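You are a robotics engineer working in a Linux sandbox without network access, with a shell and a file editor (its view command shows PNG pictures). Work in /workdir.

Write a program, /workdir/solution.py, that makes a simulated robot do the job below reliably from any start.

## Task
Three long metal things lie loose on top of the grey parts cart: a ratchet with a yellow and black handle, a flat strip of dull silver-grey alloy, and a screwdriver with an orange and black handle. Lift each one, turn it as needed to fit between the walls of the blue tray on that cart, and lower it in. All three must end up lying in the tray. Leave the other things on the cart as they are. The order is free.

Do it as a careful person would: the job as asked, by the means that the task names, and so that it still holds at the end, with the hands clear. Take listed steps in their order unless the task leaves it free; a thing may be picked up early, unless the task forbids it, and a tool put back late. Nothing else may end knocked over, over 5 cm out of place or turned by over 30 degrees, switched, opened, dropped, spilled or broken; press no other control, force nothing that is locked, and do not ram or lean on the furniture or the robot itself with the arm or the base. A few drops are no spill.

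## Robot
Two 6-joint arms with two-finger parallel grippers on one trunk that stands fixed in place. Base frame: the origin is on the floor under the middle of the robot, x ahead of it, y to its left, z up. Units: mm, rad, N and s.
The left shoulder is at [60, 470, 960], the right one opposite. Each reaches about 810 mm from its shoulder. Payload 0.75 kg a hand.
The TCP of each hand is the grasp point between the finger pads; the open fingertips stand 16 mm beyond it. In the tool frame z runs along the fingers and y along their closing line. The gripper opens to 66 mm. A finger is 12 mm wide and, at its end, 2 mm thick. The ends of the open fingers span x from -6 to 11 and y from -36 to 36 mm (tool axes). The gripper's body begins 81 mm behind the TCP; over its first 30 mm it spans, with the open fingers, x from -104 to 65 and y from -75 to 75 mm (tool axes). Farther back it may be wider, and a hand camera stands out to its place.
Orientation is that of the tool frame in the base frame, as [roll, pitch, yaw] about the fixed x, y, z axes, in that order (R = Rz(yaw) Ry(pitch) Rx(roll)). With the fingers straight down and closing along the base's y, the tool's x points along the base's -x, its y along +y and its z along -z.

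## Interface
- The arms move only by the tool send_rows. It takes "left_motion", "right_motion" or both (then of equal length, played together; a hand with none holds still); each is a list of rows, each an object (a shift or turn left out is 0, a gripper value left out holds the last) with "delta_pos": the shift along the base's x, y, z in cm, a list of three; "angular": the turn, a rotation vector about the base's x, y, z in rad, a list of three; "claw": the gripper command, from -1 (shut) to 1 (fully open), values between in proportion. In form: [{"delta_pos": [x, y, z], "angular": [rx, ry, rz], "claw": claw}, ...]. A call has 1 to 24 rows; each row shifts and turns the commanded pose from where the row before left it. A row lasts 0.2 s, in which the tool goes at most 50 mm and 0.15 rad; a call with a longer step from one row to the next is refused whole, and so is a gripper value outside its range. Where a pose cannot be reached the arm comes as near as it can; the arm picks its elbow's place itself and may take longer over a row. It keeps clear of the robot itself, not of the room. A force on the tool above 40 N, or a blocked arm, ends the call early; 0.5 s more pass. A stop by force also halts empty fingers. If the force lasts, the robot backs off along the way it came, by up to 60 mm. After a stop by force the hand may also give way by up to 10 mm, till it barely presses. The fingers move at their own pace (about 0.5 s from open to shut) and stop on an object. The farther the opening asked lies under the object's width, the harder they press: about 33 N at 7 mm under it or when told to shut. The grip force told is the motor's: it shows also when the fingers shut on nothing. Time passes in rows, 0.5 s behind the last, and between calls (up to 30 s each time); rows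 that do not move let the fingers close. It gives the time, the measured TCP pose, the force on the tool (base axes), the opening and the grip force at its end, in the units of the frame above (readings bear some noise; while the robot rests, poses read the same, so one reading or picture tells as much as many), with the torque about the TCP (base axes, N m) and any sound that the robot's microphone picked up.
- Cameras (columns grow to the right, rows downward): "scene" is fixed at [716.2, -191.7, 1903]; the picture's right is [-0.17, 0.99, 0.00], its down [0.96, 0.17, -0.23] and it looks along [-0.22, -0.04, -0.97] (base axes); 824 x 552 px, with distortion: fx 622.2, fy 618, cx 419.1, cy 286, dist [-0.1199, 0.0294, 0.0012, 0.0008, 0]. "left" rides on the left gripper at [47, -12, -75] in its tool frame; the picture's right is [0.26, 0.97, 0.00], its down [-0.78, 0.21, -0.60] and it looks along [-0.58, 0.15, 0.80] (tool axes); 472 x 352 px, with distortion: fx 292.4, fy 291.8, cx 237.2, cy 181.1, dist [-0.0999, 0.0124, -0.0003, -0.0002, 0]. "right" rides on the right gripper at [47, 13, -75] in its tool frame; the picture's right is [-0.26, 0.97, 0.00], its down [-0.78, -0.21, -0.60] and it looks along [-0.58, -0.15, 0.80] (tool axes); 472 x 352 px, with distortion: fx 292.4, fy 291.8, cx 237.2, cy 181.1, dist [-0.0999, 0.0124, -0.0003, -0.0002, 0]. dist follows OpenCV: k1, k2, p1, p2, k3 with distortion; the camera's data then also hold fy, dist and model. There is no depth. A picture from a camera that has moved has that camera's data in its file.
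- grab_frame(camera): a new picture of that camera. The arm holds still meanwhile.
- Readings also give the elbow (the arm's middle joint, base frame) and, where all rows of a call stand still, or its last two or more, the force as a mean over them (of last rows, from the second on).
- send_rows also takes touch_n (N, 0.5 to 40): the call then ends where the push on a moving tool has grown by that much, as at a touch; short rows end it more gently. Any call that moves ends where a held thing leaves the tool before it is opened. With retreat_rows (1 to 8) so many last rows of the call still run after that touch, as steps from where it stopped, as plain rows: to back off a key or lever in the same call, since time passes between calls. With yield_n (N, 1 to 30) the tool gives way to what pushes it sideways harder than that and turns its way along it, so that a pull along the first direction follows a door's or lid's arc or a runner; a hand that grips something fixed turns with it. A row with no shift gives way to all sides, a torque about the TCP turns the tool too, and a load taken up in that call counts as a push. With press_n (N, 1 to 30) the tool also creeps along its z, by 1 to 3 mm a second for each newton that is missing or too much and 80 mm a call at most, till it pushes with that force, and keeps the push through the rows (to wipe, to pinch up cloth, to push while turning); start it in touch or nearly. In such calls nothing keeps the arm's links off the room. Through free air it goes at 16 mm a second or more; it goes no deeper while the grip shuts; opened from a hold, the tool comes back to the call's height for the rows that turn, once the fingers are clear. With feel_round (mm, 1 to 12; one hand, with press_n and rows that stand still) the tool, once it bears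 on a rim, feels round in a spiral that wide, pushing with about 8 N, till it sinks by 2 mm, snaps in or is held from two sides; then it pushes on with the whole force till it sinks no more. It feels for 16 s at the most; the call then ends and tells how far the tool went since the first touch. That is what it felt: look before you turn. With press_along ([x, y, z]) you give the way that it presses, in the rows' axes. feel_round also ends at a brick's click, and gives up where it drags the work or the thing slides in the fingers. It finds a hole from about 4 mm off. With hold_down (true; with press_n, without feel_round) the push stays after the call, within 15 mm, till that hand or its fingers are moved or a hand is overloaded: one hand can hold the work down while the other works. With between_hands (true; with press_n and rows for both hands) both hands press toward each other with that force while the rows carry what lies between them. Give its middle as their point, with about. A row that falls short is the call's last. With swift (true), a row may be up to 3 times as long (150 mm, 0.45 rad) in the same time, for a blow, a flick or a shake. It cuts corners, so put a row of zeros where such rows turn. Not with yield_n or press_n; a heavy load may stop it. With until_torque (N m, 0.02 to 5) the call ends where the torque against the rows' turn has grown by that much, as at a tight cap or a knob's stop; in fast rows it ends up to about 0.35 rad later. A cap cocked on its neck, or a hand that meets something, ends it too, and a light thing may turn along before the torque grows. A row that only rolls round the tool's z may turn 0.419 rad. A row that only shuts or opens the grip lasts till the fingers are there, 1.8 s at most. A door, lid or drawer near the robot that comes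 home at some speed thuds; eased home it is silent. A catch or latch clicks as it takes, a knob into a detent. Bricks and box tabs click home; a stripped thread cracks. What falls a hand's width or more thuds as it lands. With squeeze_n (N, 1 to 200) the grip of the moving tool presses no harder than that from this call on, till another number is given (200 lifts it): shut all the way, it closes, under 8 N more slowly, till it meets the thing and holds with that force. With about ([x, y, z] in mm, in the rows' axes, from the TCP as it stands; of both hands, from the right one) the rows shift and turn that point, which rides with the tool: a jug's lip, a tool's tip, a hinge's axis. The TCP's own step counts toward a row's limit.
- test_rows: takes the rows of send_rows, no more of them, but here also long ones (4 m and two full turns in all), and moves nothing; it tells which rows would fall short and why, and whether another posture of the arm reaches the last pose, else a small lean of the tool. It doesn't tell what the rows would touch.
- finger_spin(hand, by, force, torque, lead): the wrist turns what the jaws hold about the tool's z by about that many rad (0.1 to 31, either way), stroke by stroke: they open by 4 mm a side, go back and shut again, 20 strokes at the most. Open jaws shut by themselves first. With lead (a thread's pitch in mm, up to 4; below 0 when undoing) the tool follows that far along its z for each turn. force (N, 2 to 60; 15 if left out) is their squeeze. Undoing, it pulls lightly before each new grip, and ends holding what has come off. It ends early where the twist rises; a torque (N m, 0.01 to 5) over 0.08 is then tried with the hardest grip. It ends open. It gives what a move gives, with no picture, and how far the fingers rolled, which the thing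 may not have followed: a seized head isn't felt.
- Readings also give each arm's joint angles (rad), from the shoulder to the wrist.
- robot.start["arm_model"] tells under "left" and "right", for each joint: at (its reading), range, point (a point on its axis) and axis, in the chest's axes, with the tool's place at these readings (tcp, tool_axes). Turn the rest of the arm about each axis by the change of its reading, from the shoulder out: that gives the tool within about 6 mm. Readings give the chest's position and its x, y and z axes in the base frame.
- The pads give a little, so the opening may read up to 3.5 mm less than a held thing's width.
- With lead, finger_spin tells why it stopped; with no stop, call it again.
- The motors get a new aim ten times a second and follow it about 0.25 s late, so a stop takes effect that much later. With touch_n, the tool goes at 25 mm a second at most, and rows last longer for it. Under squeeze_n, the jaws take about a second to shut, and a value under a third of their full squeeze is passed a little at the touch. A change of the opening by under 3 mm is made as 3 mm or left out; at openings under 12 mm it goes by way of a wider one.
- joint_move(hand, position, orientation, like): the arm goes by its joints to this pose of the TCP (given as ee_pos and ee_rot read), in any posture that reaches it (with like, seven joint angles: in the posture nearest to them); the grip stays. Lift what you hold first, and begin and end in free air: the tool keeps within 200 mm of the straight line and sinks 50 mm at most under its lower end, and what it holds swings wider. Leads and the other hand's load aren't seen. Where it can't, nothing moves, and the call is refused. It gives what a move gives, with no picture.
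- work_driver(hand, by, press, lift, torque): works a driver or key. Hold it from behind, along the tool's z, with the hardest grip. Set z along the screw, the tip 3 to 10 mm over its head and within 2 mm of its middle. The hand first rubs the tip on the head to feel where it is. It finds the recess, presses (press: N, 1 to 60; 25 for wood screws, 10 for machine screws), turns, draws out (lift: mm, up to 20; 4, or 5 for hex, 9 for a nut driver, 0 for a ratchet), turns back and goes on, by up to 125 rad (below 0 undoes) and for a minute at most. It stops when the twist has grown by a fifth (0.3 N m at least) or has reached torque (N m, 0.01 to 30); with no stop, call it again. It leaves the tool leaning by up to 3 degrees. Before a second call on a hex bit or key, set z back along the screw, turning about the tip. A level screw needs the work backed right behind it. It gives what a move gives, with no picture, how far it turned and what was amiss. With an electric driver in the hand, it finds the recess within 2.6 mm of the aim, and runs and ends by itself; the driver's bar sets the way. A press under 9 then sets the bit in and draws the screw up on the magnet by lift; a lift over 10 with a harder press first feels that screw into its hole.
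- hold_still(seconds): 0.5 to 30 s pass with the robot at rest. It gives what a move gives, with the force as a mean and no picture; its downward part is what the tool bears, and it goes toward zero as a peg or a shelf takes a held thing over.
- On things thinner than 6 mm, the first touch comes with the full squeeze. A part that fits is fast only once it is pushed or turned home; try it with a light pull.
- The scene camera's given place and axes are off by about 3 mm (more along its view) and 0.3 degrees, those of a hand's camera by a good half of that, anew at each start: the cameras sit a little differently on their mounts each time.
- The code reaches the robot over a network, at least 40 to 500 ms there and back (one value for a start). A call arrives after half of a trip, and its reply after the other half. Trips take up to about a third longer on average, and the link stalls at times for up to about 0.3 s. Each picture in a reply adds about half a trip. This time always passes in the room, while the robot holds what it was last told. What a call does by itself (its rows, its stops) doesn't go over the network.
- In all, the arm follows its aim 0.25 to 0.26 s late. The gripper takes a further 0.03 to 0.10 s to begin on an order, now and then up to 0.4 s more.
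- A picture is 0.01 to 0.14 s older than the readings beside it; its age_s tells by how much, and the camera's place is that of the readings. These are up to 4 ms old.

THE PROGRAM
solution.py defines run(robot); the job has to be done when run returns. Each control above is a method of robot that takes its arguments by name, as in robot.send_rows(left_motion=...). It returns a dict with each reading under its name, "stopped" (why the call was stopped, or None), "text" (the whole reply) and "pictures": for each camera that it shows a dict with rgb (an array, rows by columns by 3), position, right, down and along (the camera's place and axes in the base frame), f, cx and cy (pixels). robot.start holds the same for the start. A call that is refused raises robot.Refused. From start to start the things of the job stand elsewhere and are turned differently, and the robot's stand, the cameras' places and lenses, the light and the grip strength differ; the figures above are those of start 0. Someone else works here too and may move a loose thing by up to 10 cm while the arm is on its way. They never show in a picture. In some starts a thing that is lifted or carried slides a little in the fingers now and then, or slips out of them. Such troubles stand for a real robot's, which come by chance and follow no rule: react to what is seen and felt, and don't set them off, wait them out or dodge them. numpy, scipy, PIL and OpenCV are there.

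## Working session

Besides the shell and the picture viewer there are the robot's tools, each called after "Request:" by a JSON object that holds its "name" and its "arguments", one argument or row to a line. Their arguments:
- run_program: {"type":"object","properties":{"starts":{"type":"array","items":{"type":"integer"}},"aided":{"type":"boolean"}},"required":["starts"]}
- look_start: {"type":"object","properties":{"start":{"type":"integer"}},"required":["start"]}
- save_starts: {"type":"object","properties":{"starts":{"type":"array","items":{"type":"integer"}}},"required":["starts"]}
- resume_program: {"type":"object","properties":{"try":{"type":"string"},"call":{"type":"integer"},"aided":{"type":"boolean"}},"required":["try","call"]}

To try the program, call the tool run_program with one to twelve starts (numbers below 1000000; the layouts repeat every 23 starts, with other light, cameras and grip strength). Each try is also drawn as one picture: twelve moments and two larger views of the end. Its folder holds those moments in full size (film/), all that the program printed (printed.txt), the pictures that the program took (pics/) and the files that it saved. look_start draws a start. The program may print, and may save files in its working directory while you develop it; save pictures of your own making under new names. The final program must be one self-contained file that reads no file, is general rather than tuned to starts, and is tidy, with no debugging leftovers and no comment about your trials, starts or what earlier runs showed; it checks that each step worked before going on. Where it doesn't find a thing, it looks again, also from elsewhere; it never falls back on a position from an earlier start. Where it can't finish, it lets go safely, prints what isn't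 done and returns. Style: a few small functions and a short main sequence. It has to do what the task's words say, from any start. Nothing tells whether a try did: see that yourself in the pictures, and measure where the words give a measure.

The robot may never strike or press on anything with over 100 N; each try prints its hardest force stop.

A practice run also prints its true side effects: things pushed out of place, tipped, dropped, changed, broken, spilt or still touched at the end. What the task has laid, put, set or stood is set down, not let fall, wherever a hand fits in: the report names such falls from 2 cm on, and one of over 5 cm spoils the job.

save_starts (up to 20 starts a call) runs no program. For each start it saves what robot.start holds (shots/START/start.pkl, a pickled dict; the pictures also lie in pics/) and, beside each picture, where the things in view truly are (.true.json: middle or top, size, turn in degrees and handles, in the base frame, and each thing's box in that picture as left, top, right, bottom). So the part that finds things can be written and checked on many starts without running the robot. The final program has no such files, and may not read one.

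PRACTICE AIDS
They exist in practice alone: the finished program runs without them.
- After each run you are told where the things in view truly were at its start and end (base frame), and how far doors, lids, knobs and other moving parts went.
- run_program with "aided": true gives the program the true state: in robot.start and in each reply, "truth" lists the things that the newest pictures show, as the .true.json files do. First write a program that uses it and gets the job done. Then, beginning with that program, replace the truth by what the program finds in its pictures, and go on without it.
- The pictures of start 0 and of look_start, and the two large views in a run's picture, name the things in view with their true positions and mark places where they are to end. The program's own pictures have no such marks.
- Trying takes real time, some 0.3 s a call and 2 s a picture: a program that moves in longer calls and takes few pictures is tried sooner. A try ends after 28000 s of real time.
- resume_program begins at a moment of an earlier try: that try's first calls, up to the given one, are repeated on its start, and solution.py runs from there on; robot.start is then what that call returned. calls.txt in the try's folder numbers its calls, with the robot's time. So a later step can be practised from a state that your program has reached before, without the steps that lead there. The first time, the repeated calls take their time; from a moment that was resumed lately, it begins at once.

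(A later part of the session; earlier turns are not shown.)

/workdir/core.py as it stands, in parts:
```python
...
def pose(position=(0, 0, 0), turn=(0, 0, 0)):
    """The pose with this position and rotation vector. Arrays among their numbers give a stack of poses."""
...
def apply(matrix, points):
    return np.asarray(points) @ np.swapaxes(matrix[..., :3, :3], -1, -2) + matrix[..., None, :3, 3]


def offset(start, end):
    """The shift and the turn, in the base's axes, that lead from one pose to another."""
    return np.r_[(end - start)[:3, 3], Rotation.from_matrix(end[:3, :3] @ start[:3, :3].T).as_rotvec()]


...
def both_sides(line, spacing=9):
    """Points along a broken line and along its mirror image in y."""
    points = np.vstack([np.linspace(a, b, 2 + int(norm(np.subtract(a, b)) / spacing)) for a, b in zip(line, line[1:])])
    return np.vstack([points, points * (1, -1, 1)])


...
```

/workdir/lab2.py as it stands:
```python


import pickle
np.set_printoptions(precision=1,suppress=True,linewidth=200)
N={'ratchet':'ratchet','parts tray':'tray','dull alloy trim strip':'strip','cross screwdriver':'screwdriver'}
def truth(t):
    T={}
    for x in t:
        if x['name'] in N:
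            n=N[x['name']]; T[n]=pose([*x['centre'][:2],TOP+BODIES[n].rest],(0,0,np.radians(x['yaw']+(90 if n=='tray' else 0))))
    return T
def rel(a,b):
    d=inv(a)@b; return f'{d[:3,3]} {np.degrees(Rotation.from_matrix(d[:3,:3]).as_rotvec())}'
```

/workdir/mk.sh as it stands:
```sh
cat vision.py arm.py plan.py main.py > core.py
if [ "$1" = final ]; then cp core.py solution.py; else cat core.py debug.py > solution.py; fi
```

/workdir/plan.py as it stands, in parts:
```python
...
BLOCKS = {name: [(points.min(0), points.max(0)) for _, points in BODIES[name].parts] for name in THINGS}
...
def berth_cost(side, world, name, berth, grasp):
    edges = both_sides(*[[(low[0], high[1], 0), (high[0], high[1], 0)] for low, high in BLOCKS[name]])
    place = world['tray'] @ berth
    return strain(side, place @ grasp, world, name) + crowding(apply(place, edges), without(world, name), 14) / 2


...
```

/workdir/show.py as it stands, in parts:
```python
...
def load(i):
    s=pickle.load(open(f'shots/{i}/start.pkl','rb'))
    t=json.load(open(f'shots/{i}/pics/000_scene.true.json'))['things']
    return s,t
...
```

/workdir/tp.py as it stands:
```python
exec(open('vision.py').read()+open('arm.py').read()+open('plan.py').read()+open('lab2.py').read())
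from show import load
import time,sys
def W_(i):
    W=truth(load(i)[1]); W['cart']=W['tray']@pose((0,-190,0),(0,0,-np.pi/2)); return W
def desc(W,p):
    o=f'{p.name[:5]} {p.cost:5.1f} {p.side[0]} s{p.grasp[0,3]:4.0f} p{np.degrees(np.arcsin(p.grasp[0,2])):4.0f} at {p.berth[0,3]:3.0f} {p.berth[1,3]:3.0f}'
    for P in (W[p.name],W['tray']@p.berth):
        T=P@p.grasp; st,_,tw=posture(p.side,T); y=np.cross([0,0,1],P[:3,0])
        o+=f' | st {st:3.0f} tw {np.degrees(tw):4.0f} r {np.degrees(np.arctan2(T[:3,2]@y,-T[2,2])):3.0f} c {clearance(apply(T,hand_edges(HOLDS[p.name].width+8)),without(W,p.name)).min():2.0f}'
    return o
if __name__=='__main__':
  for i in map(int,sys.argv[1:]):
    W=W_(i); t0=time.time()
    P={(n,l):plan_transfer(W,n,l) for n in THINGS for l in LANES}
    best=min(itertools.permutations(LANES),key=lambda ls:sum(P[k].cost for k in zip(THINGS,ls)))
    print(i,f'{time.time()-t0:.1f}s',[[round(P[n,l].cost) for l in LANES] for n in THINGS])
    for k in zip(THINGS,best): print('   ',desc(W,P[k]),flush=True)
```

Request:
{"name": "run_program", "arguments": {
  "starts": [0,1,6,7],
  "aided": true
}}

```text
start 0: the program ran to its end; ended at 315 s after 119 calls; force stops 0; side effects: none; picture: runs/008_start0/film.png
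truly, at the start (base frame, mm): ratchet middle [601.0, -42.0, 804.0], turned -141.0 degrees; parts tray middle [500.0, 82.0, 811.0], turned -51.0 degrees; dull alloy trim strip middle [660.0, 162.0, 795.0], turned -51.0 degrees; cross screwdriver middle [389.0, -60.0, 803.0], turned -51.0 degrees
truly, at the end (base frame, mm): ratchet middle [601.0, -42.0, 804.0], turned -141.0 degrees; parts tray middle [500.0, 82.0, 811.0], turned -51.0 degrees; dull alloy trim strip middle [660.0, 162.0, 795.0], turned -51.0 degrees; cross screwdriver middle [389.0, -60.0, 803.0], turned -51.0 degrees; shampoo bottle middle [663.0, -340.0, 885.0], turned -141.0 degrees
585.6789412798291 left hand would fall short: row 9, 15, 16, 21, 23 (row 9: the arm is stretched; short by 4.0 mm and 0.0 rad; no clear posture reaches the last pose from here)
562.3712885632799 right hand would fall short: row 17, 18, 19, 21, 24 (row 17: joint 2 at its end (1 is at the shoulder); short by 5.0 mm and 0.0 rad; no clear posture reaches the last pose from here; it does with the tool turned by [0.314, -0.419, 0.0] rad about the base axes)

start 1: the program ran to its end; ended at 282 s after 119 calls; force stops 0; side effects: none; picture: runs/008_start1/film.png
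truly, at the start (base frame, mm): ratchet middle [605.0, -111.0, 804.0], turned -134.0 degrees; parts tray middle [491.0, 1.0, 811.0], turned -44.0 degrees; dull alloy trim strip middle [642.0, 98.0, 795.0], turned -44.0 degrees; cross screwdriver middle [397.0, -152.0, 803.0], turned -44.0 degrees
truly, at the end (base frame, mm): ratchet middle [605.0, -111.0, 804.0], turned -134.0 degrees; parts tray middle [491.0, 1.0, 811.0], turned -44.0 degrees; dull alloy trim strip middle [642.0, 98.0, 795.0], turned -44.0 degrees; cross screwdriver middle [397.0, -152.0, 803.0], turned -44.0 degrees; shampoo bottle middle [700.0, -400.0, 885.0], turned -134.0 degrees
585.6789412798292 left hand would fall short: row 9, 15, 16, 19, 21, 22, 23 (row 9: the arm is stretched; short by 5.0 mm and 0.0 rad; no clear posture reaches the last pose from here)
562.3712885632799 right hand would fall short: row 16, 18, 19, 21, 24 (row 16: the arm is stretched; short by 3.0 mm and 0.0 rad; no clear posture reaches the last pose from here; it does with the tool turned by [0.314, -0.419, 0.0] rad about the base axes)

start 6: the program ran to its end; ended at 277 s after 119 calls; force stops 0; side effects: none; picture: runs/008_start6/film.png
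truly, at the start (base frame, mm): ratchet middle [613.0, 97.0, 804.0], turned -128.0 degrees; parts tray middle [487.0, 196.0, 811.0], turned -38.0 degrees; dull alloy trim strip middle [627.0, 309.0, 795.0], turned -38.0 degrees; cross screwdriver middle [410.0, 34.0, 803.0], turned -38.0 degrees; shampoo bottle middle [738.0, -180.0, 885.0], turned -128.0 degrees
truly, at the end (base frame, mm): ratchet middle [613.0, 97.0, 804.0], turned -128.0 degrees; parts tray middle [517.0, 176.0, 811.0], turned -38.0 degrees; dull alloy trim strip middle [627.0, 309.0, 795.0], turned -38.0 degrees; cross screwdriver middle [410.0, 34.0, 803.0], turned -38.0 degrees
585.6789412798292 left hand would fall short: row 9, 15, 16, 17, 19, 21, 22, 23 (row 9: the arm is stretched; short by 4.0 mm and 0.0 rad; no clear posture reaches the last pose from here)
562.3712885632799 right hand would fall short: row 16, 18, 21, 24 (row 16: joint 2 at its end (1 is at the shoulder); short by 5.0 mm and 0.0 rad; no clear posture reaches the last pose from here; it does with the tool turned by [0.314, -0.419, -0.017] rad about the base axes)

start 7: the program ran to its end; ended at 288 s after 119 calls; force stops 0; side effects: none; picture: runs/008_start7/film.png
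truly, at the start (base frame, mm): ratchet middle [601.0, -52.0, 804.0], turned -141.0 degrees; parts tray middle [501.0, 73.0, 811.0], turned -51.0 degrees; dull alloy trim strip middle [663.0, 151.0, 795.0], turned -51.0 degrees; cross screwdriver middle [389.0, -68.0, 803.0], turned -51.0 degrees
truly, at the end (base frame, mm): ratchet middle [601.0, -52.0, 804.0], turned -141.0 degrees; parts tray middle [501.0, 73.0, 811.0], turned -51.0 degrees; dull alloy trim strip middle [663.0, 151.0, 795.0], turned -51.0 degrees; cross screwdriver middle [389.0, -68.0, 803.0], turned -51.0 degrees; shampoo bottle middle [660.0, -351.0, 885.0], turned -141.0 degrees
585.6789412798291 left hand would fall short: row 9, 15, 16, 21, 22, 23 (row 9: the arm is stretched; short by 4.0 mm and 0.0 rad; no clear posture reaches the last pose from here)
562.3712885632799 right hand would fall short: row 17, 18, 19, 21, 24 (row 17: joint 2 at its end (1 is at the shoulder); short by 5.0 mm and 0.0 rad; no clear posture reaches the last pose from here; it does with the tool turned by [0.314, -0.419, 0.0] rad about the base axes)
```

```bash
cd /workdir && export OMP_NUM_THREADS=1
python3 - <<'E'
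s=open('plan.py').read()
s=s.replace("edges = both_sides(*[[(low[0], high[1], 0), (high[0], high[1], 0)] for low, high in BLOCKS[name]])","edges = both_sides([(x, high[1], 0) for low, high in BLOCKS[name] for x in (low[0], high[0])])")
open('plan.py','w').write(s)
E
sh mk.sh; python3 tp.py 1 3 5 9 10 11 13 18 20 0 > a.txt &
cat > fr.py <<'E'
from core import *
import pickle
np.set_printoptions(precision=1,suppress=True,linewidth=220,formatter={'float':lambda x:f'{x:6.1f}'})
def jac(m,q,tcp):
    T=pose((0,0,960)); cols=[]
    for a,at,p,ax in zip(q,m['at'],m['point'],np.array(m['axis'])):
        w=T[:3,:3]@ax; cols.append(np.r_[np.cross(w,tcp-apply(T,[p])[0]),w]); T=T@pose(p,(a-at)*ax)@pose(-np.array(p))
    return np.delete(np.array(cols).T,2,1)
if __name__=='__main__':
  for st in (0,1,6,7):
    M,L=pickle.load(open(f'runs/008_start{st}/fr.pkl','rb')); D=[]
    for side,c,r,q,F,Mo in L:
        J=jac(M[side],q,r[:3,3]); D.append((np.delete(q,2)*1000,1000*np.linalg.solve(J,offset(r,c)),-J.T@np.r_[np.array(F)/1000,Mo]))
    D=np.array(D).reshape(6,16,3,6)
    if st==0:
        for k in range(1,16): print(D[1,k,0]-D[1,k-1,0],D[1,k,1],D[1,k,2]*10)
    for b in D:
        dq=np.diff(b[:,0],axis=0); lead=b[1:,1]; tau=b[1:,2]
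        f=lambda X,sg:np.array([np.median(X[sg*dq[:,j]>2,j]) for j in range(6)])
        print(st,'half',(f(lead,1)-f(lead,-1))/2,'mid',(f(lead,1)+f(lead,-1))/2,'tau half',10*(f(tau,1)-f(tau,-1))/2,'mid',10*(f(tau,1)+f(tau,-1))/2)
E
python3 fr.py; wait; cat a.txt
```

```text
[ -11.0    0.0   -2.0   25.0    1.0  -18.0] [   3.2   16.6  -45.9  -22.7   15.2   16.8] [  -8.3  -17.7  -48.2    0.5  -36.0    0.4]
[  48.0   23.0  -57.0 -129.0   -8.0   79.0] [   8.8   17.8  -42.4  -27.1    9.0   25.1] [   4.4  -22.4  -55.0    0.6  -43.5   -0.2]
[   3.0    5.0  -18.0   -9.0    0.0    3.0] [   8.5   20.6  -46.5  -29.2   11.0   19.8] [   7.6  -25.7  -65.7    0.4  -52.5   -0.9]
[ -26.0   -7.0  148.0  106.0  -89.0  -59.0] [   1.6  -16.7  -23.7  -23.6    2.2   24.4] [   5.0   16.6   56.9    0.2   40.0    0.2]
[  -7.0    0.0   23.0   25.0  -23.0  -21.0] [   3.2  -18.7  -22.9  -24.0   -0.7   23.9] [  -1.5   18.1   60.6   -1.8   41.4    0.0]
[   0.0   14.0  -85.0  -51.0  107.0   40.0] [   8.9   21.0  -47.3  -24.1   17.9   20.4] [   1.0  -21.0  -66.7    0.9  -49.8   -0.1]
[   0.0   12.0   -9.0    9.0   12.0  -10.0] [   2.3   21.2  -43.2  -20.1   12.9   18.3] [  -6.9   -6.2  -35.6    0.0  -29.4    0.3]
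[  19.0  -33.0   37.0  -49.0  -12.0  -14.0] [   9.1  -32.9  -17.4  -27.2    3.2   16.8] [   3.8   10.5   70.1   -0.2   56.9    0.1]
[   2.0   -9.0   15.0   -5.0    0.0  -16.0] [   6.6  -34.9  -14.7  -21.6    1.2   10.9] [   5.7   17.2   71.9   -0.1   54.9   -0.8]
[   9.0    0.0  -14.0  -16.0  -46.0   31.0] [   9.4  -20.9  -28.5  -31.6   -2.1   29.6] [   8.8  -42.0  -44.4    1.7  -25.0   -0.1]
[   3.0    0.0    2.0  -10.0  -17.0    0.0] [   8.8  -30.6  -15.9  -31.1   -2.6   18.6] [   7.5   -2.9   39.6    1.0   33.0   -0.6]
[ -23.0   25.0  -61.0   34.0   71.0   56.0] [   1.2   15.9  -36.6  -20.2    8.1   16.8] [  -7.4  -33.5  -75.8    0.1  -54.3    0.9]
[  -3.0    9.0   -9.0    2.0    4.0    0.0] [   0.2   15.6  -34.9  -20.0    8.9   18.1] [  -7.7  -30.6  -72.2    0.3  -52.5    1.3]
[ -19.0   19.0  -73.0   98.0   70.0 -150.0] [   2.7   14.5  -33.3  -18.7    5.3   13.0] [ -11.5  -10.9  -38.0   -0.4  -32.5    0.4]
[ -12.0   17.0  -32.0   33.0   26.0  -42.0] [   3.5   19.9  -46.7  -22.3   15.8   16.4] [  -9.4  -33.9  -76.4    2.3  -60.7    0.2]
0 half [   3.1   21.9   10.0    2.3    3.5    2.6] mid [   5.5   -2.9  -19.9  -17.1    2.1    8.2] tau half [   3.0  -15.5   61.0   -0.4  -38.2    0.2] mid [   0.1  -13.2   -2.8   -0.0    2.1   -0.1]
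0 half [   3.1   25.9   11.1    2.4    5.1    1.8] mid [   5.8   -7.0  -31.3  -24.8    5.8   18.6] tau half [   7.6  -20.3   65.5   -0.2  -43.8   -0.1] mid [  -0.1   -3.7   -0.2    0.3   -7.3    0.1]
0 half [   2.5   24.8   11.7    2.4    6.2    3.1] mid [  -5.8    4.4  -37.6    8.5   15.1   -9.4] tau half [   3.1  -28.1   73.2   -0.2  -54.2    0.2] mid [   0.1   -5.9    3.8    0.1    4.2   -0.0]
0 half [   3.2   21.9    9.4    3.5    4.6    1.1] mid [  -4.7  -11.3   -6.4   11.2    0.4   -6.3] tau half [   3.4   -7.3   46.5    0.1  -17.4    0.3] mid [   2.0    1.0   -3.5    0.9   -0.1   -0.2]
0 half [   2.8   23.9    8.4    2.3    1.1    3.1] mid [  -2.8  -15.3  -13.1   12.5    4.8   -8.0] tau half [   0.5  -11.4   62.3   -0.1  -46.9   -0.3] mid [   2.4   -1.1   -4.9    0.2   -7.0   -0.1]
0 half [   3.5   18.8    2.5    3.9    2.5    2.1] mid [   8.6  -20.7    8.4  -15.9  -11.3   13.4] tau half [   4.4  -30.9   70.8    0.4  -57.2    0.4] mid [   1.5   -9.5    4.1   -0.3    3.0   -0.0]
1 half [   3.1   19.6    7.6    1.6    6.2    1.0] mid [   5.8   -6.3   -9.6  -13.1   -1.7    9.5] tau half [   1.7  -12.9   59.6    0.5  -32.8    0.2] mid [   0.1   -7.2   -0.7    0.5   -1.7    0.0]
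1 half [   3.7   26.0   12.6    3.4    4.0    3.9] mid [   4.6  -12.4  -14.7  -21.8    0.5   18.5] tau half [   6.7  -16.0   59.1   -1.0  -28.9    0.1] mid [   0.3   -5.4    6.1    0.2  -22.0   -0.1]
1 half [   2.6   23.2   10.8    3.2    5.8    4.5] mid [  -4.9   -3.9  -17.0   11.1    0.3   -5.0] tau half [   3.4  -23.0   69.5   -0.7  -57.3    0.5] mid [   1.2   -9.8   -1.0    0.1   -0.6    0.1]
1 half [   1.9   21.8    6.2    3.6    3.6    2.4] mid [  -8.0  -12.5   -6.3   14.5   -2.2  -12.2] tau half [   1.5   -0.1   48.5    0.6  -22.0    0.3] mid [   2.4    5.5    6.7    0.6    4.3    0.1]
1 half [   3.0   25.7    9.7    3.0    2.0    4.8] mid [  -5.8  -17.8  -10.9   20.4    0.6  -17.5] tau half [   5.4  -15.0   60.6   -0.5  -46.7   -0.1] mid [  -2.8  -12.2   -1.4    0.5   -0.7   -0.0]
1 half [   2.1   24.8    9.7    2.2    3.8    0.8] mid [   7.0  -13.6   -4.3  -11.2   -5.6    9.2] tau half [   3.3  -24.5   67.6    0.1  -52.4    0.3] mid [   1.7   -8.3    2.9    0.0    1.5    0.2]
6 half [   3.2   21.4    9.6    1.5    4.8    3.4] mid [   2.1   -6.3  -16.9   -6.0    7.9    2.3] tau half [   3.1   -7.9   46.0   -0.1  -29.1    0.3] mid [   0.9  -10.7  -10.4    0.5    0.0   -0.1]
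6 half [   2.6   26.2    9.5    3.7    4.6    4.1] mid [   2.4   -9.6  -28.5  -12.3   16.4   11.9] tau half [   5.1  -16.0   65.8   -0.7  -47.6    0.0] mid [   1.9  -12.4   -3.6    0.4   -3.5    0.1]
6 half [   2.7   25.1   10.3    2.2    7.4    3.2] mid [  -7.6  -13.5   -8.0   15.0   -6.5  -10.1] tau half [   1.3  -25.2   72.0    0.2  -58.8    0.3] mid [  -1.6  -11.4    0.4   -0.5   -1.4   -0.1]
6 half [   2.9   18.1    3.5    4.4    2.9    2.4] mid [   9.6   -4.1    9.8  -23.2  -20.3   14.0] tau half [   4.4   -7.0   47.8    0.5  -25.8    0.1] mid [   0.1   -5.5   -6.8    0.2   -4.6   -0.2]
6 half [   2.8   23.9    8.6    3.3    5.7    5.1] mid [   8.6  -17.5    4.4  -37.7  -12.2   31.8] tau half [   4.9  -17.5   69.4    0.3  -51.1   -0.5] mid [   0.8   -7.9   -1.3    0.2    0.4    0.1]
6 half [   3.3   13.2   -5.9    3.3   -2.8    1.8] mid [  10.5  -67.7  120.4  -17.8 -107.9    7.5] tau half [   4.6  -13.9   66.0    1.4  -55.4    0.3] mid [   3.1   10.7    9.9   -0.6    5.1    0.1]
7 half [   2.7   22.0   13.3    1.7    5.2   -0.9] mid [   5.4   -4.4  -15.6  -14.6   -0.4   10.4] tau half [   1.4  -10.7   50.6    0.8  -29.6    0.1] mid [   0.6  -11.4    1.9    0.2    5.7   -0.1]
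7 half [   2.2   27.2   11.1    3.1    4.8    2.1] mid [   5.0   -7.8  -24.1  -21.7    5.5   21.8] tau half [   4.6  -19.8   65.6   -0.1  -47.2    0.1] mid [   0.8  -11.6   -3.3    0.6   -3.9    0.2]
7 half [   1.0   25.7    7.9    0.7    3.3    3.7] mid [  -6.0   -1.6  -24.5   11.4    5.2   -6.7] tau half [   2.7  -22.8   68.5   -0.0  -52.3    0.3] mid [   1.7   -7.5    5.7    0.6    7.9    0.0]
7 half [   2.1   18.9    7.1    2.9    3.0    3.2] mid [  -2.9   -9.6  -10.2   12.1    2.6   -3.6] tau half [   1.9   -2.8   46.5    0.2  -17.7    0.4] mid [   0.9    3.3    0.6    0.8   -3.2    0.0]
7 half [   0.9   25.5   12.1    1.9    6.7    2.3] mid [  -0.1  -18.1  -13.8   11.0    7.9   -4.5] tau half [   1.6  -15.4   63.2    0.2  -47.4   -0.3] mid [   0.6   -8.7   -2.4   -0.2   -1.9    0.2]
7 half [   2.4   23.4    7.9    3.8    3.8    0.2] mid [  11.0  -17.4    4.2  -15.7  -10.8   13.6] tau half [   5.9  -27.4   72.7    0.4  -57.4    0.2] mid [   0.5   -8.8   -0.8   -0.4    2.3    0.0]
1 2.6s [[52, 52, 35], [2, 2, 2], [10, 11, 9]]
    strip  34.8 l s -57 p  20 at  -0   3 | st 570 tw  -17 r  -0 c  0 | st 555 tw -118 r  25 c  8
    ratch   2.4 r s  33 p -22 at   1  45 | st 550 tw   21 r  -2 c 31 | st 535 tw   -5 r  -4 c  8
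    screw   9.6 r s -40 p  11 at  -4 -44 | st 471 tw -104 r  -1 c  3 | st 557 tw   -3 r  -8 c  8
3 2.9s [[9, 9, 9], [4, 5, 4], [6, 6, 5]]
    strip   8.9 l s -24 p   1 at   0  44 | st 548 tw  -23 r   0 c  3 | st 470 tw   89 r   6 c  7
    ratch   4.5 l s  32 p  -0 at  -1 -45 | st 551 tw   89 r  28 c 10 | st 435 tw   89 r  29 c 23
    screw   5.1 l s -40 p  -5 at  -1  -1 | st 527 tw   13 r  -1 c  3 | st 490 tw   85 r  -1 c 39
5 3.1s [[12, 12, 11], [10, 10, 9], [5, 5, 5]]
    strip  11.3 l s -31 p   9 at  -2  -1 | st 551 tw  -29 r  -0 c  2 | st 538 tw -108 r  -1 c 37
    ratch   9.6 l s  32 p  -0 at   2 -48 | st 569 tw  -95 r  30 c  7 | st 452 tw -101 r  32 c 23
    screw   5.1 l s -39 p  -6 at  -1  46 | st 542 tw   10 r  -1 c  4 | st 506 tw  -98 r  -8 c  7
9 3.1s [[11, 11, 10], [16, 18, 16], [6, 6, 5]]
    strip  10.4 l s -31 p   7 at  -0   0 | st 547 tw  -22 r   0 c  2 | st 535 tw   96 r   2 c 37
    ratch  16.2 l s  34 p  -0 at  -0 -42 | st 575 tw  -88 r  31 c  5 | st 448 tw  -85 r  34 c 16
    screw   5.9 l s -40 p   2 at  -2  45 | st 538 tw   15 r  -2 c  3 | st 514 tw  -98 r  -8 c  8
10 3.1s [[63, 62, 51], [14, 15, 12], [31, 31, 29]]
    strip  50.9 l s -58 p  27 at   1   1 | st 567 tw  150 r  -0 c -0 | st 560 tw  -60 r -23 c  7
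    ratch  13.8 r s  34 p -34 at  -6 -47 | st 568 tw    6 r  14 c 10 | st 560 tw   -6 r   8 c  6
    screw  31.3 r s -39 p  26 at  -9  44 | st 540 tw -112 r   2 c -0 | st 569 tw    6 r  21 c  9
11 3.0s [[53, 56, 45], [5, 6, 4], [21, 23, 19]]
    strip  45.1 l s -55 p  26 at   1   1 | st 572 tw  150 r  -1 c  0 | st 559 tw  -64 r -19 c 14
    ratch   4.5 r s  33 p -31 at  -2 -46 | st 549 tw    2 r  10 c 20 | st 550 tw  -15 r  10 c  7
    screw  22.8 r s -38 p  22 at  -6  40 | st 528 tw -115 r   0 c  1 | st 568 tw   -9 r   8 c  8
13 2.7s [[9, 8, 8], [75, 79, 74], [35, 31, 26]]
    strip   8.0 l s -11 p  -2 at  -1  45 | st 505 tw   19 r   0 c  3 | st 541 tw  -53 r  -8 c  8
    ratch  74.6 l s  27 p  22 at   7 -47 | st 583 tw  -71 r  29 c -2 | st 498 tw  -68 r  24 c 22
    screw  26.0 r s -37 p  21 at  -5   3 | st 526 tw  -66 r  -0 c  1 | st 568 tw   29 r -25 c  9
18 3.0s [[12, 12, 11], [6, 7, 6], [5, 6, 5]]
    strip  11.1 l s -34 p   9 at   1   0 | st 553 tw  -33 r  -0 c  2 | st 539 tw -111 r  -3 c 37
    ratch   6.3 l s  33 p  -3 at   0 -46 | st 559 tw  -96 r  30 c  7 | st 444 tw -101 r  31 c 22
    screw   5.6 l s -40 p  -6 at  -0  45 | st 524 tw    7 r  -1 c  3 | st 487 tw   78 r   6 c  7
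20 3.1s [[32, 34, 25], [7, 8, 7], [21, 21, 21]]
    strip  24.9 l s -53 p  15 at  -2   1 | st 567 tw  -17 r   1 c  1 | st 548 tw -112 r  20 c 20
    ratch   6.8 r s  32 p -33 at  -0 -45 | st 558 tw   10 r  14 c 12 | st 547 tw   -2 r   7 c  7
    screw  20.6 r s -41 p  20 at  -6  45 | st 514 tw -108 r   1 c  2 | st 569 tw    4 r  14 c  8
0 3.1s [[33, 30, 28], [8, 12, 8], [12, 11, 8]]
    strip  30.3 l s -53 p  22 at  -0  42 | st 561 tw  145 r  -0 c  1 | st 550 tw  -80 r   3 c  6
    ratch   7.7 r s  32 p -33 at  -3 -39 | st 548 tw    5 r  -3 c 31 | st 556 tw  -18 r  -0 c  7
    screw   8.3 l s -40 p  11 at   0   1 | st 547 tw    8 r  -1 c  3 | st 546 tw   94 r  -9 c 29
```

```bash
cd /workdir && ls && cat mk.sh && cat vision.py
```

```text
a.txt
arm.py
b.txt
cal.py
core.py
data.py
debug.py
dr.py
fr.py
lab2.py
lablib.py
ld.py
main.py
mk.sh
ov.py
pics
plan.py
prof.py
r.png
r2.png
reach.py
rect.py
runs
shape.py
shots
show.py
solution.py
start0
t2.py
t3.py
t4.py
t5.py
t6.py
th.py
tp.py
trace.txt
tv.py
vision.py
cat vision.py arm.py plan.py main.py > core.py
if [ "$1" = final ]; then cp core.py solution.py; else cat core.py debug.py > solution.py; fi
"""Puts the ratchet, the alloy strip and the screwdriver into the blue tray on the parts cart.

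The scene camera maps the cart. A search over grasps and lanes of the tray finds what the arms
can reach without touching a wall. The hand camera corrects the soft arm at each pick and place.
Units are mm and rad; a pose is a 4 x 4 matrix in the base frame.
"""
import itertools
from collections import namedtuple

import cv2
import numpy as np
from scipy.ndimage import gaussian_filter1d
from scipy.spatial.transform import Rotation

# ---------------------------------------------------------------- poses


def pose(position=(0, 0, 0), turn=(0, 0, 0)):
    """The pose with this position and rotation vector. Arrays among their numbers give a stack of poses."""
    numbers = np.stack(np.broadcast_arrays(*position, *turn), -1).astype(float)
    matrix = np.tile(np.eye(4), numbers.shape[:-1] + (1, 1))
    matrix[..., :3, :3] = Rotation.from_rotvec(numbers[..., 3:]).as_matrix()
    matrix[..., :3, 3] = numbers[..., :3]
    return matrix


def apply(matrix, points):
    return np.asarray(points) @ np.swapaxes(matrix[..., :3, :3], -1, -2) + matrix[..., None, :3, 3]


def offset(start, end):
    """The shift and the turn, in the base's axes, that lead from one pose to another."""
    return np.r_[(end - start)[:3, 3], Rotation.from_matrix(end[:3, :3] @ start[:3, :3].T).as_rotvec()]


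def displaced(start, change):
    """The pose to which such an offset leads."""
    return pose(start[:3, 3] + change[:3], change[3:]) @ pose(-start[:3, 3]) @ start


def raised(matrix, height):
    return pose((0, 0, height)) @ matrix


inv, norm = np.linalg.inv, np.linalg.norm

# ---------------------------------------------------------------- shapes

TOP = 788  # height of the cart's top


def slab(half_x, half_y, heights, radius=0.5):
    """The corners of an upright box with rounded sides."""
    angle = np.linspace(0, np.pi / 2, 4)
    return np.array([(sx * (half_x - radius + radius * np.cos(a)), sy * (half_y - radius + radius * np.sin(a)), z)
                     for sx in (-1, 1) for sy in (-1, 1) for a in angle for z in heights])


def rod(profile, flatness=1.0, squareness=2.0):
    """Points on a round body along x, given as (x, radius) pairs."""
    angle = np.linspace(0, 2 * np.pi, 16, endpoint=False)
    ring = np.c_[np.cos(angle), np.sin(angle)]
    ring /= norm(ring, squareness, axis=1, keepdims=True)
    return np.array([(x, r * y, flatness * r * z) for x, r in profile for y, z in ring])


# A body's x runs along it, and its origin rests that high over the cart's top. Its parts are
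# convex, each with the cue by which its outline stands out in a picture.
Body = namedtuple('Body', 'rest parts')
BODIES = {
    'cart': Body(0, [('dark', slab(293, 213, [32])), ('edge', slab(300, 220, [32]))]),
    'tray': Body(0, [('blue', np.vstack([slab(130, 90, [44], 12), slab(128.5, 88.5, [2], 12)]))]),
    'strip': Body(7, [('bright', slab(109, 14.7, [6.5]))]),
    'ratchet': Body(12, [
        ('yellow', rod([(-99.5, 6), (-96, 12), (-89, 15), (-78, 15)], 0.82, 3)),
        ('dark', rod([(-78, 15), (-45, 15), (-20, 11.5)], 0.82, 3)),
        ('yellow', rod([(-20, 11.5), (-5, 12.3), (2, 11), (5, 8)], 0.82, 3)),
        ('edge', rod([(5, 7.3), (68, 7.3)], 0.6)),
        ('edge', slab(17, 17, [-9, 8], 17) + (83, 0, 0))]),
    'screwdriver': Body(15, [
        ('orange', rod([(-102, 7), (-98, 14), (-91, 17), (-80, 17)], 0.9)),
        ('dark', rod([(-80, 17), (-50, 16.5), (-22, 12.3)], 0.9)),
        ('orange', rod([(-22, 12.3), (-9, 13.5), (-2, 12), (2, 8)], 0.9)),
        ('edge', rod([(2, 2.8), (102, 2.8)]))]),
}
THINGS = ('strip', 'ratchet', 'screwdriver')

# ---------------------------------------------------------------- seeing


class View:
    """A picture with its camera, and for each cue the direction of its edges as complex numbers."""

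    def __init__(self, picture):
        self.picture = picture
        self.eye = np.asarray(picture['position'], float)
        self.axes = np.array([picture['right'], picture['down'], picture['along']], float)
        smooth = cv2.GaussianBlur(np.asarray(picture['rgb'], np.float32), (0, 0), 0.8)
        r, g, b = (smooth + 12).transpose(2, 0, 1)
        light = cv2.GaussianBlur(np.maximum(r, b), (0, 0), 4)
        planes = {'bright': r, 'dark': -np.maximum(r, b), 'blue': np.maximum(b - 1.15 * r, 0),
                  'yellow': np.maximum(1.6 * g - b - 0.75 * r, 0), 'orange': np.maximum(1.2 * r - 1.6 * g + 0.3 * b, 0)}
        self.edges = {}
        for cue, plane in planes.items():
            slope = (cv2.Sobel(plane, -1, 1, 0) + 1j * cv2.Sobel(plane, -1, 0, 1)) / 8
            self.edges[cue] = slope / np.hypot(cv2.dilate(abs(slope), np.ones((3, 3))), 0.025 * light)
        self.edges['edge'] = 0.7 * self.edges['bright'] ** 2
        self.visible = np.ones(r.shape, np.uint8)

    def move(self, motion):
        self.eye, self.axes = apply(motion, [self.eye])[0], self.axes @ motion[:3, :3].T

    def project(self, points):
        """Pixels as column + i row; nan for what is far out of view."""
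        x, y, z = np.moveaxis((points - self.eye) @ self.axes.T, -1, 0)
        z = np.where(z > 0.65 * np.hypot(x, y), z, np.nan)
        x, y, lens = x / z, y / z, self.picture
        k1, k2, p1, p2, k3 = lens.get('dist', np.zeros(5))
        rr = x * x + y * y
        gain = 1 + k1 * rr + k2 * rr ** 2 + k3 * rr ** 3
        column = lens['cx'] + lens['f'] * (x * gain + 2 * p1 * x * y + p2 * (rr + 2 * x * x))
        row = lens['cy'] + lens.get('fy', lens['f']) * (y * gain + 2 * p2 * x * y + p1 * (rr + 2 * y * y))
        return column + 1j * row

    def outline(self, points, spacing=3):
        """Samples of a convex part's outline: their places, pixels and inward normals."""
        rays = points - self.eye
        flat = (rays[:, :2] / np.maximum(-rays[:, 2:], 1)).astype(np.float32)
        ring = points[cv2.convexHull(flat, returnPoints=False)[:, 0]]
        ring = np.vstack([ring, ring[:1]])
        way = np.r_[0, np.cumsum(np.linalg.norm(np.diff(ring, axis=0), axis=1))]
        dense = np.stack([np.interp(np.arange(0, way[-1], 0.5), way, c) for c in ring.T], 1)
        pixels = self.project(dense)
        steps = np.nan_to_num(np.diff(pixels))
        keep = 1 + np.flatnonzero(np.diff(np.cumsum(abs(steps)) // spacing))
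        return dense[keep], pixels[keep], -1j * steps[keep] / abs(steps[keep])

    def cover(self, points, margin):
        """A mask that is 0 where a convex part, grown by margin pixels, hides what is behind it."""
        share = np.linspace(0, 0.5, 8)[:, None, None, None]
        pixels = self.project(points[:, None] * share + points * (1 - share)).ravel()
        pixels = pixels[np.isfinite(pixels)]
        mask = np.ones_like(self.visible)
        if len(pixels):
            cv2.fillConvexPoly(mask, cv2.convexHull(np.c_[pixels.real, pixels.imag].astype(np.int32)), 0)
        return (cv2.erode if margin > 0 else cv2.dilate)(mask, np.ones((2 * abs(margin) + 1,) * 2))

    def outlines(self, poses):
        """Yields name, cue and outline samples of each part, as far as nothing hides them."""
        parts = [(name, cue, apply(place, points)) for name, place in poses.items()
                 for cue, points in BODIES[name].parts]
        free = self.visible.copy()
        for name, cue, points in sorted(parts, key=lambda p: (p[0] not in THINGS, norm(p[2].mean(0) - self.eye))):
            spots, pixels, normals = self.outline(points)
            seen = sample(free, pixels[None])[0] > 0 if len(spots) else []
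            if any(seen):
                yield name, cue, spots[seen], pixels[seen], normals[seen]
            if name in THINGS:
                free &= self.cover(points, -2)


def facing(cue, normals):
    """The cue 'edge' doubles its angles, so that it matches whichever side is the brighter."""
    return normals ** 2 if cue == 'edge' else normals


def sample(image, pixels):
    """An image's values at these pixels, 0 outside it."""
    if np.iscomplexobj(image):
        return sample(image.real, pixels) + 1j * sample(image.imag, pixels)
    return cv2.remap(np.ascontiguousarray(image), pixels.real.astype(np.float32),
                     pixels.imag.astype(np.float32), cv2.INTER_LINEAR)


def slide_onto_peaks(slopes, profiles, offsets):
    """The likeliest vector v for which each offset slopes @ v lies on a peak of its profile.

    Runs mean shift, coarse to fine, from many guesses at once. Returns v and the values met.
    """
    each = np.arange(len(slopes))
    nearest = lambda moves: np.rint(2 * (moves @ slopes.T - offsets[0])).astype(int).clip(0, len(offsets) - 1)
    products = (slopes[:, :, None] * slopes[:, None]).reshape(-1, 36)
    moves = np.random.default_rng(0).normal(size=(40 + len(offsets), 6))
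    for blur in np.r_[np.geomspace(offsets[-1] / 6, 1, 12), 1, 1, 1]:
        density, moment = (gaussian_filter1d(profiles ** 3 * factor, 2 * blur, mode='constant') + 1e-9
                           for factor in (1, offsets))
        density[:, [0, -1]] = moment[:, [0, -1]] = 1e-9
        index = nearest(moves)
        trust = 0.1 / blur ** 2 / (density[each, index] + 0.03)
        normal = ((trust * density[each, index]) @ products).reshape(-1, 6, 6) + np.eye(6)
        moves = np.linalg.solve(normal, ((trust * moment[each, index]) @ slopes)[..., None])[..., 0]
    worth = 0.1 * np.log(density[each, nearest(moves)] + 0.03).sum(1) - 0.5 * (moves ** 2).sum(1)
    best = moves[worth.argmax()]
    return best, profiles[each, nearest(best)]


def fit(view, poses, pivot, spread, reach=12):
    """Moves the bodies together, about the pivot's axes, until their outlines lie on the edges seen.

    spread holds the likely size of the three shifts and three turns, reach is in pixels.
    Returns that motion and, for each body, how well each sample of its visible outline matches (0 to 1).
    """
    spread = np.asarray(spread, float)
    motion = lambda v: pivot @ pose(*np.split(v * spread, 2)) @ inv(pivot)
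    offsets = np.arange(-reach, reach + 0.1, 0.5)
    owners, slopes, profiles = [], [], []
    for name, cue, spots, pixels, normals in view.outlines(poses):
        edges = sample(view.edges[cue] * view.visible, pixels[:, None] + normals[:, None] * offsets)
        moved = np.stack([view.project(apply(motion(v), spots)) for v in 0.01 * np.eye(6)], 1)
        profiles += list((edges / facing(cue, normals[:, None])).real)
        slopes += list(np.nan_to_num((moved - pixels[:, None]) / normals[:, None]).real / 0.01)
        owners += [name] * len(spots)
    if not owners:
        return np.eye(4), dict.fromkeys(poses, np.zeros(0))
    best, match = slide_onto_peaks(np.array(slopes), np.maximum(profiles, 0), offsets)
    return motion(best), {name: match[np.array(owners) == name] for name in poses}


def quality(match):
    return match.sum() / max(20, len(match))


def slide(view, name, place):
    """How far along its length a partly hidden body lies from this pose."""
    found = []
    for shift in np.arange(-108, 109, 12):
        guess = place @ pose((shift, 0, 0))
        motion, match = fit(view, {name: guess}, guess, (5, 4, 0, 0, 0, 0.02), 8)
        found.append(((match[name] - 0.25).sum() - abs(shift) / 20, (inv(place) @ motion @ guess)[0, 3]))
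    return max(found)[1]


def from_above(view, frame, half_size, scale=2.5):
    """The view of the same camera turned straight down, cut to a rectangle on the cart's top."""
    right, down = frame[:3, 0], -frame[:3, 1]
    along, across = np.meshgrid(*(np.arange(-h, h, scale) for h in half_size))
    points = frame[:3, 3] + along[..., None] * right + across[..., None] * down
    pixels = np.nan_to_num(view.project(points))
    rows, columns = view.visible.shape
    rgb = sample(view.picture['rgb'], pixels.real.clip(0, columns - 1) + 1j * pixels.imag.clip(0, rows - 1))
    offset = (view.eye - points[0, 0]) / scale
    above = View({'rgb': rgb, 'position': view.eye, 'right': right, 'down': down, 'along': (0, 0, -1),
                  'f': offset[2], 'cx': offset @ right, 'cy': offset @ down})
    above.visible = sample(view.visible, pixels)
    return above, points


def find(view, name, frame, half_size, turn_step=0.05):
    """Searches a rectangle for a body that lies level. Returns its pose and how well it matches."""
    height = np.array([0, 0, BODIES[name].rest])
    above, points = from_above(view, pose(height) @ frame, half_size)
    middle = above.project(frame[:3, 3] + height)
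    peaks = []
    for yaw in np.arange(0, np.pi * (1 if name in ('cart', 'tray', 'strip') else 2), turn_step):
        guess = pose(frame[:3, 3] + height, (0, 0, yaw))
        total = 0
        for cue, part in BODIES[name].parts:
            _, pixels, normals = above.outline(apply(guess, part), 1)
            half = int(abs(pixels - middle).max()) + 3
            pixels = np.rint(pixels - middle + half * (1 + 1j))
            stencil = np.zeros((2 * half + 1,) * 2, np.complex64)
            np.add.at(stencil, (pixels.imag.astype(int), pixels.real.astype(int)), facing(cue, normals))
            edges = above.edges[cue] * above.visible
            total += sum(cv2.filter2D(f(edges), -1, f(stencil), borderType=cv2.BORDER_CONSTANT)
                         for f in (np.real, np.imag))
        total = cv2.GaussianBlur(total, (0, 0), 0.7)
        peaks.append((total.max(), pose(points.reshape(-1, 3)[total.argmax()], (0, 0, yaw))))
    found = []
    for _, guess in sorted(peaks, key=lambda peak: -peak[0])[:4]:
        motion, match = fit(view, {name: guess}, guess, (3, 3, 0, 0, 0, 0.02), 6)
        found.append((motion @ guess, quality(match[name])))
    return max(found, key=lambda result: result[1])
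```

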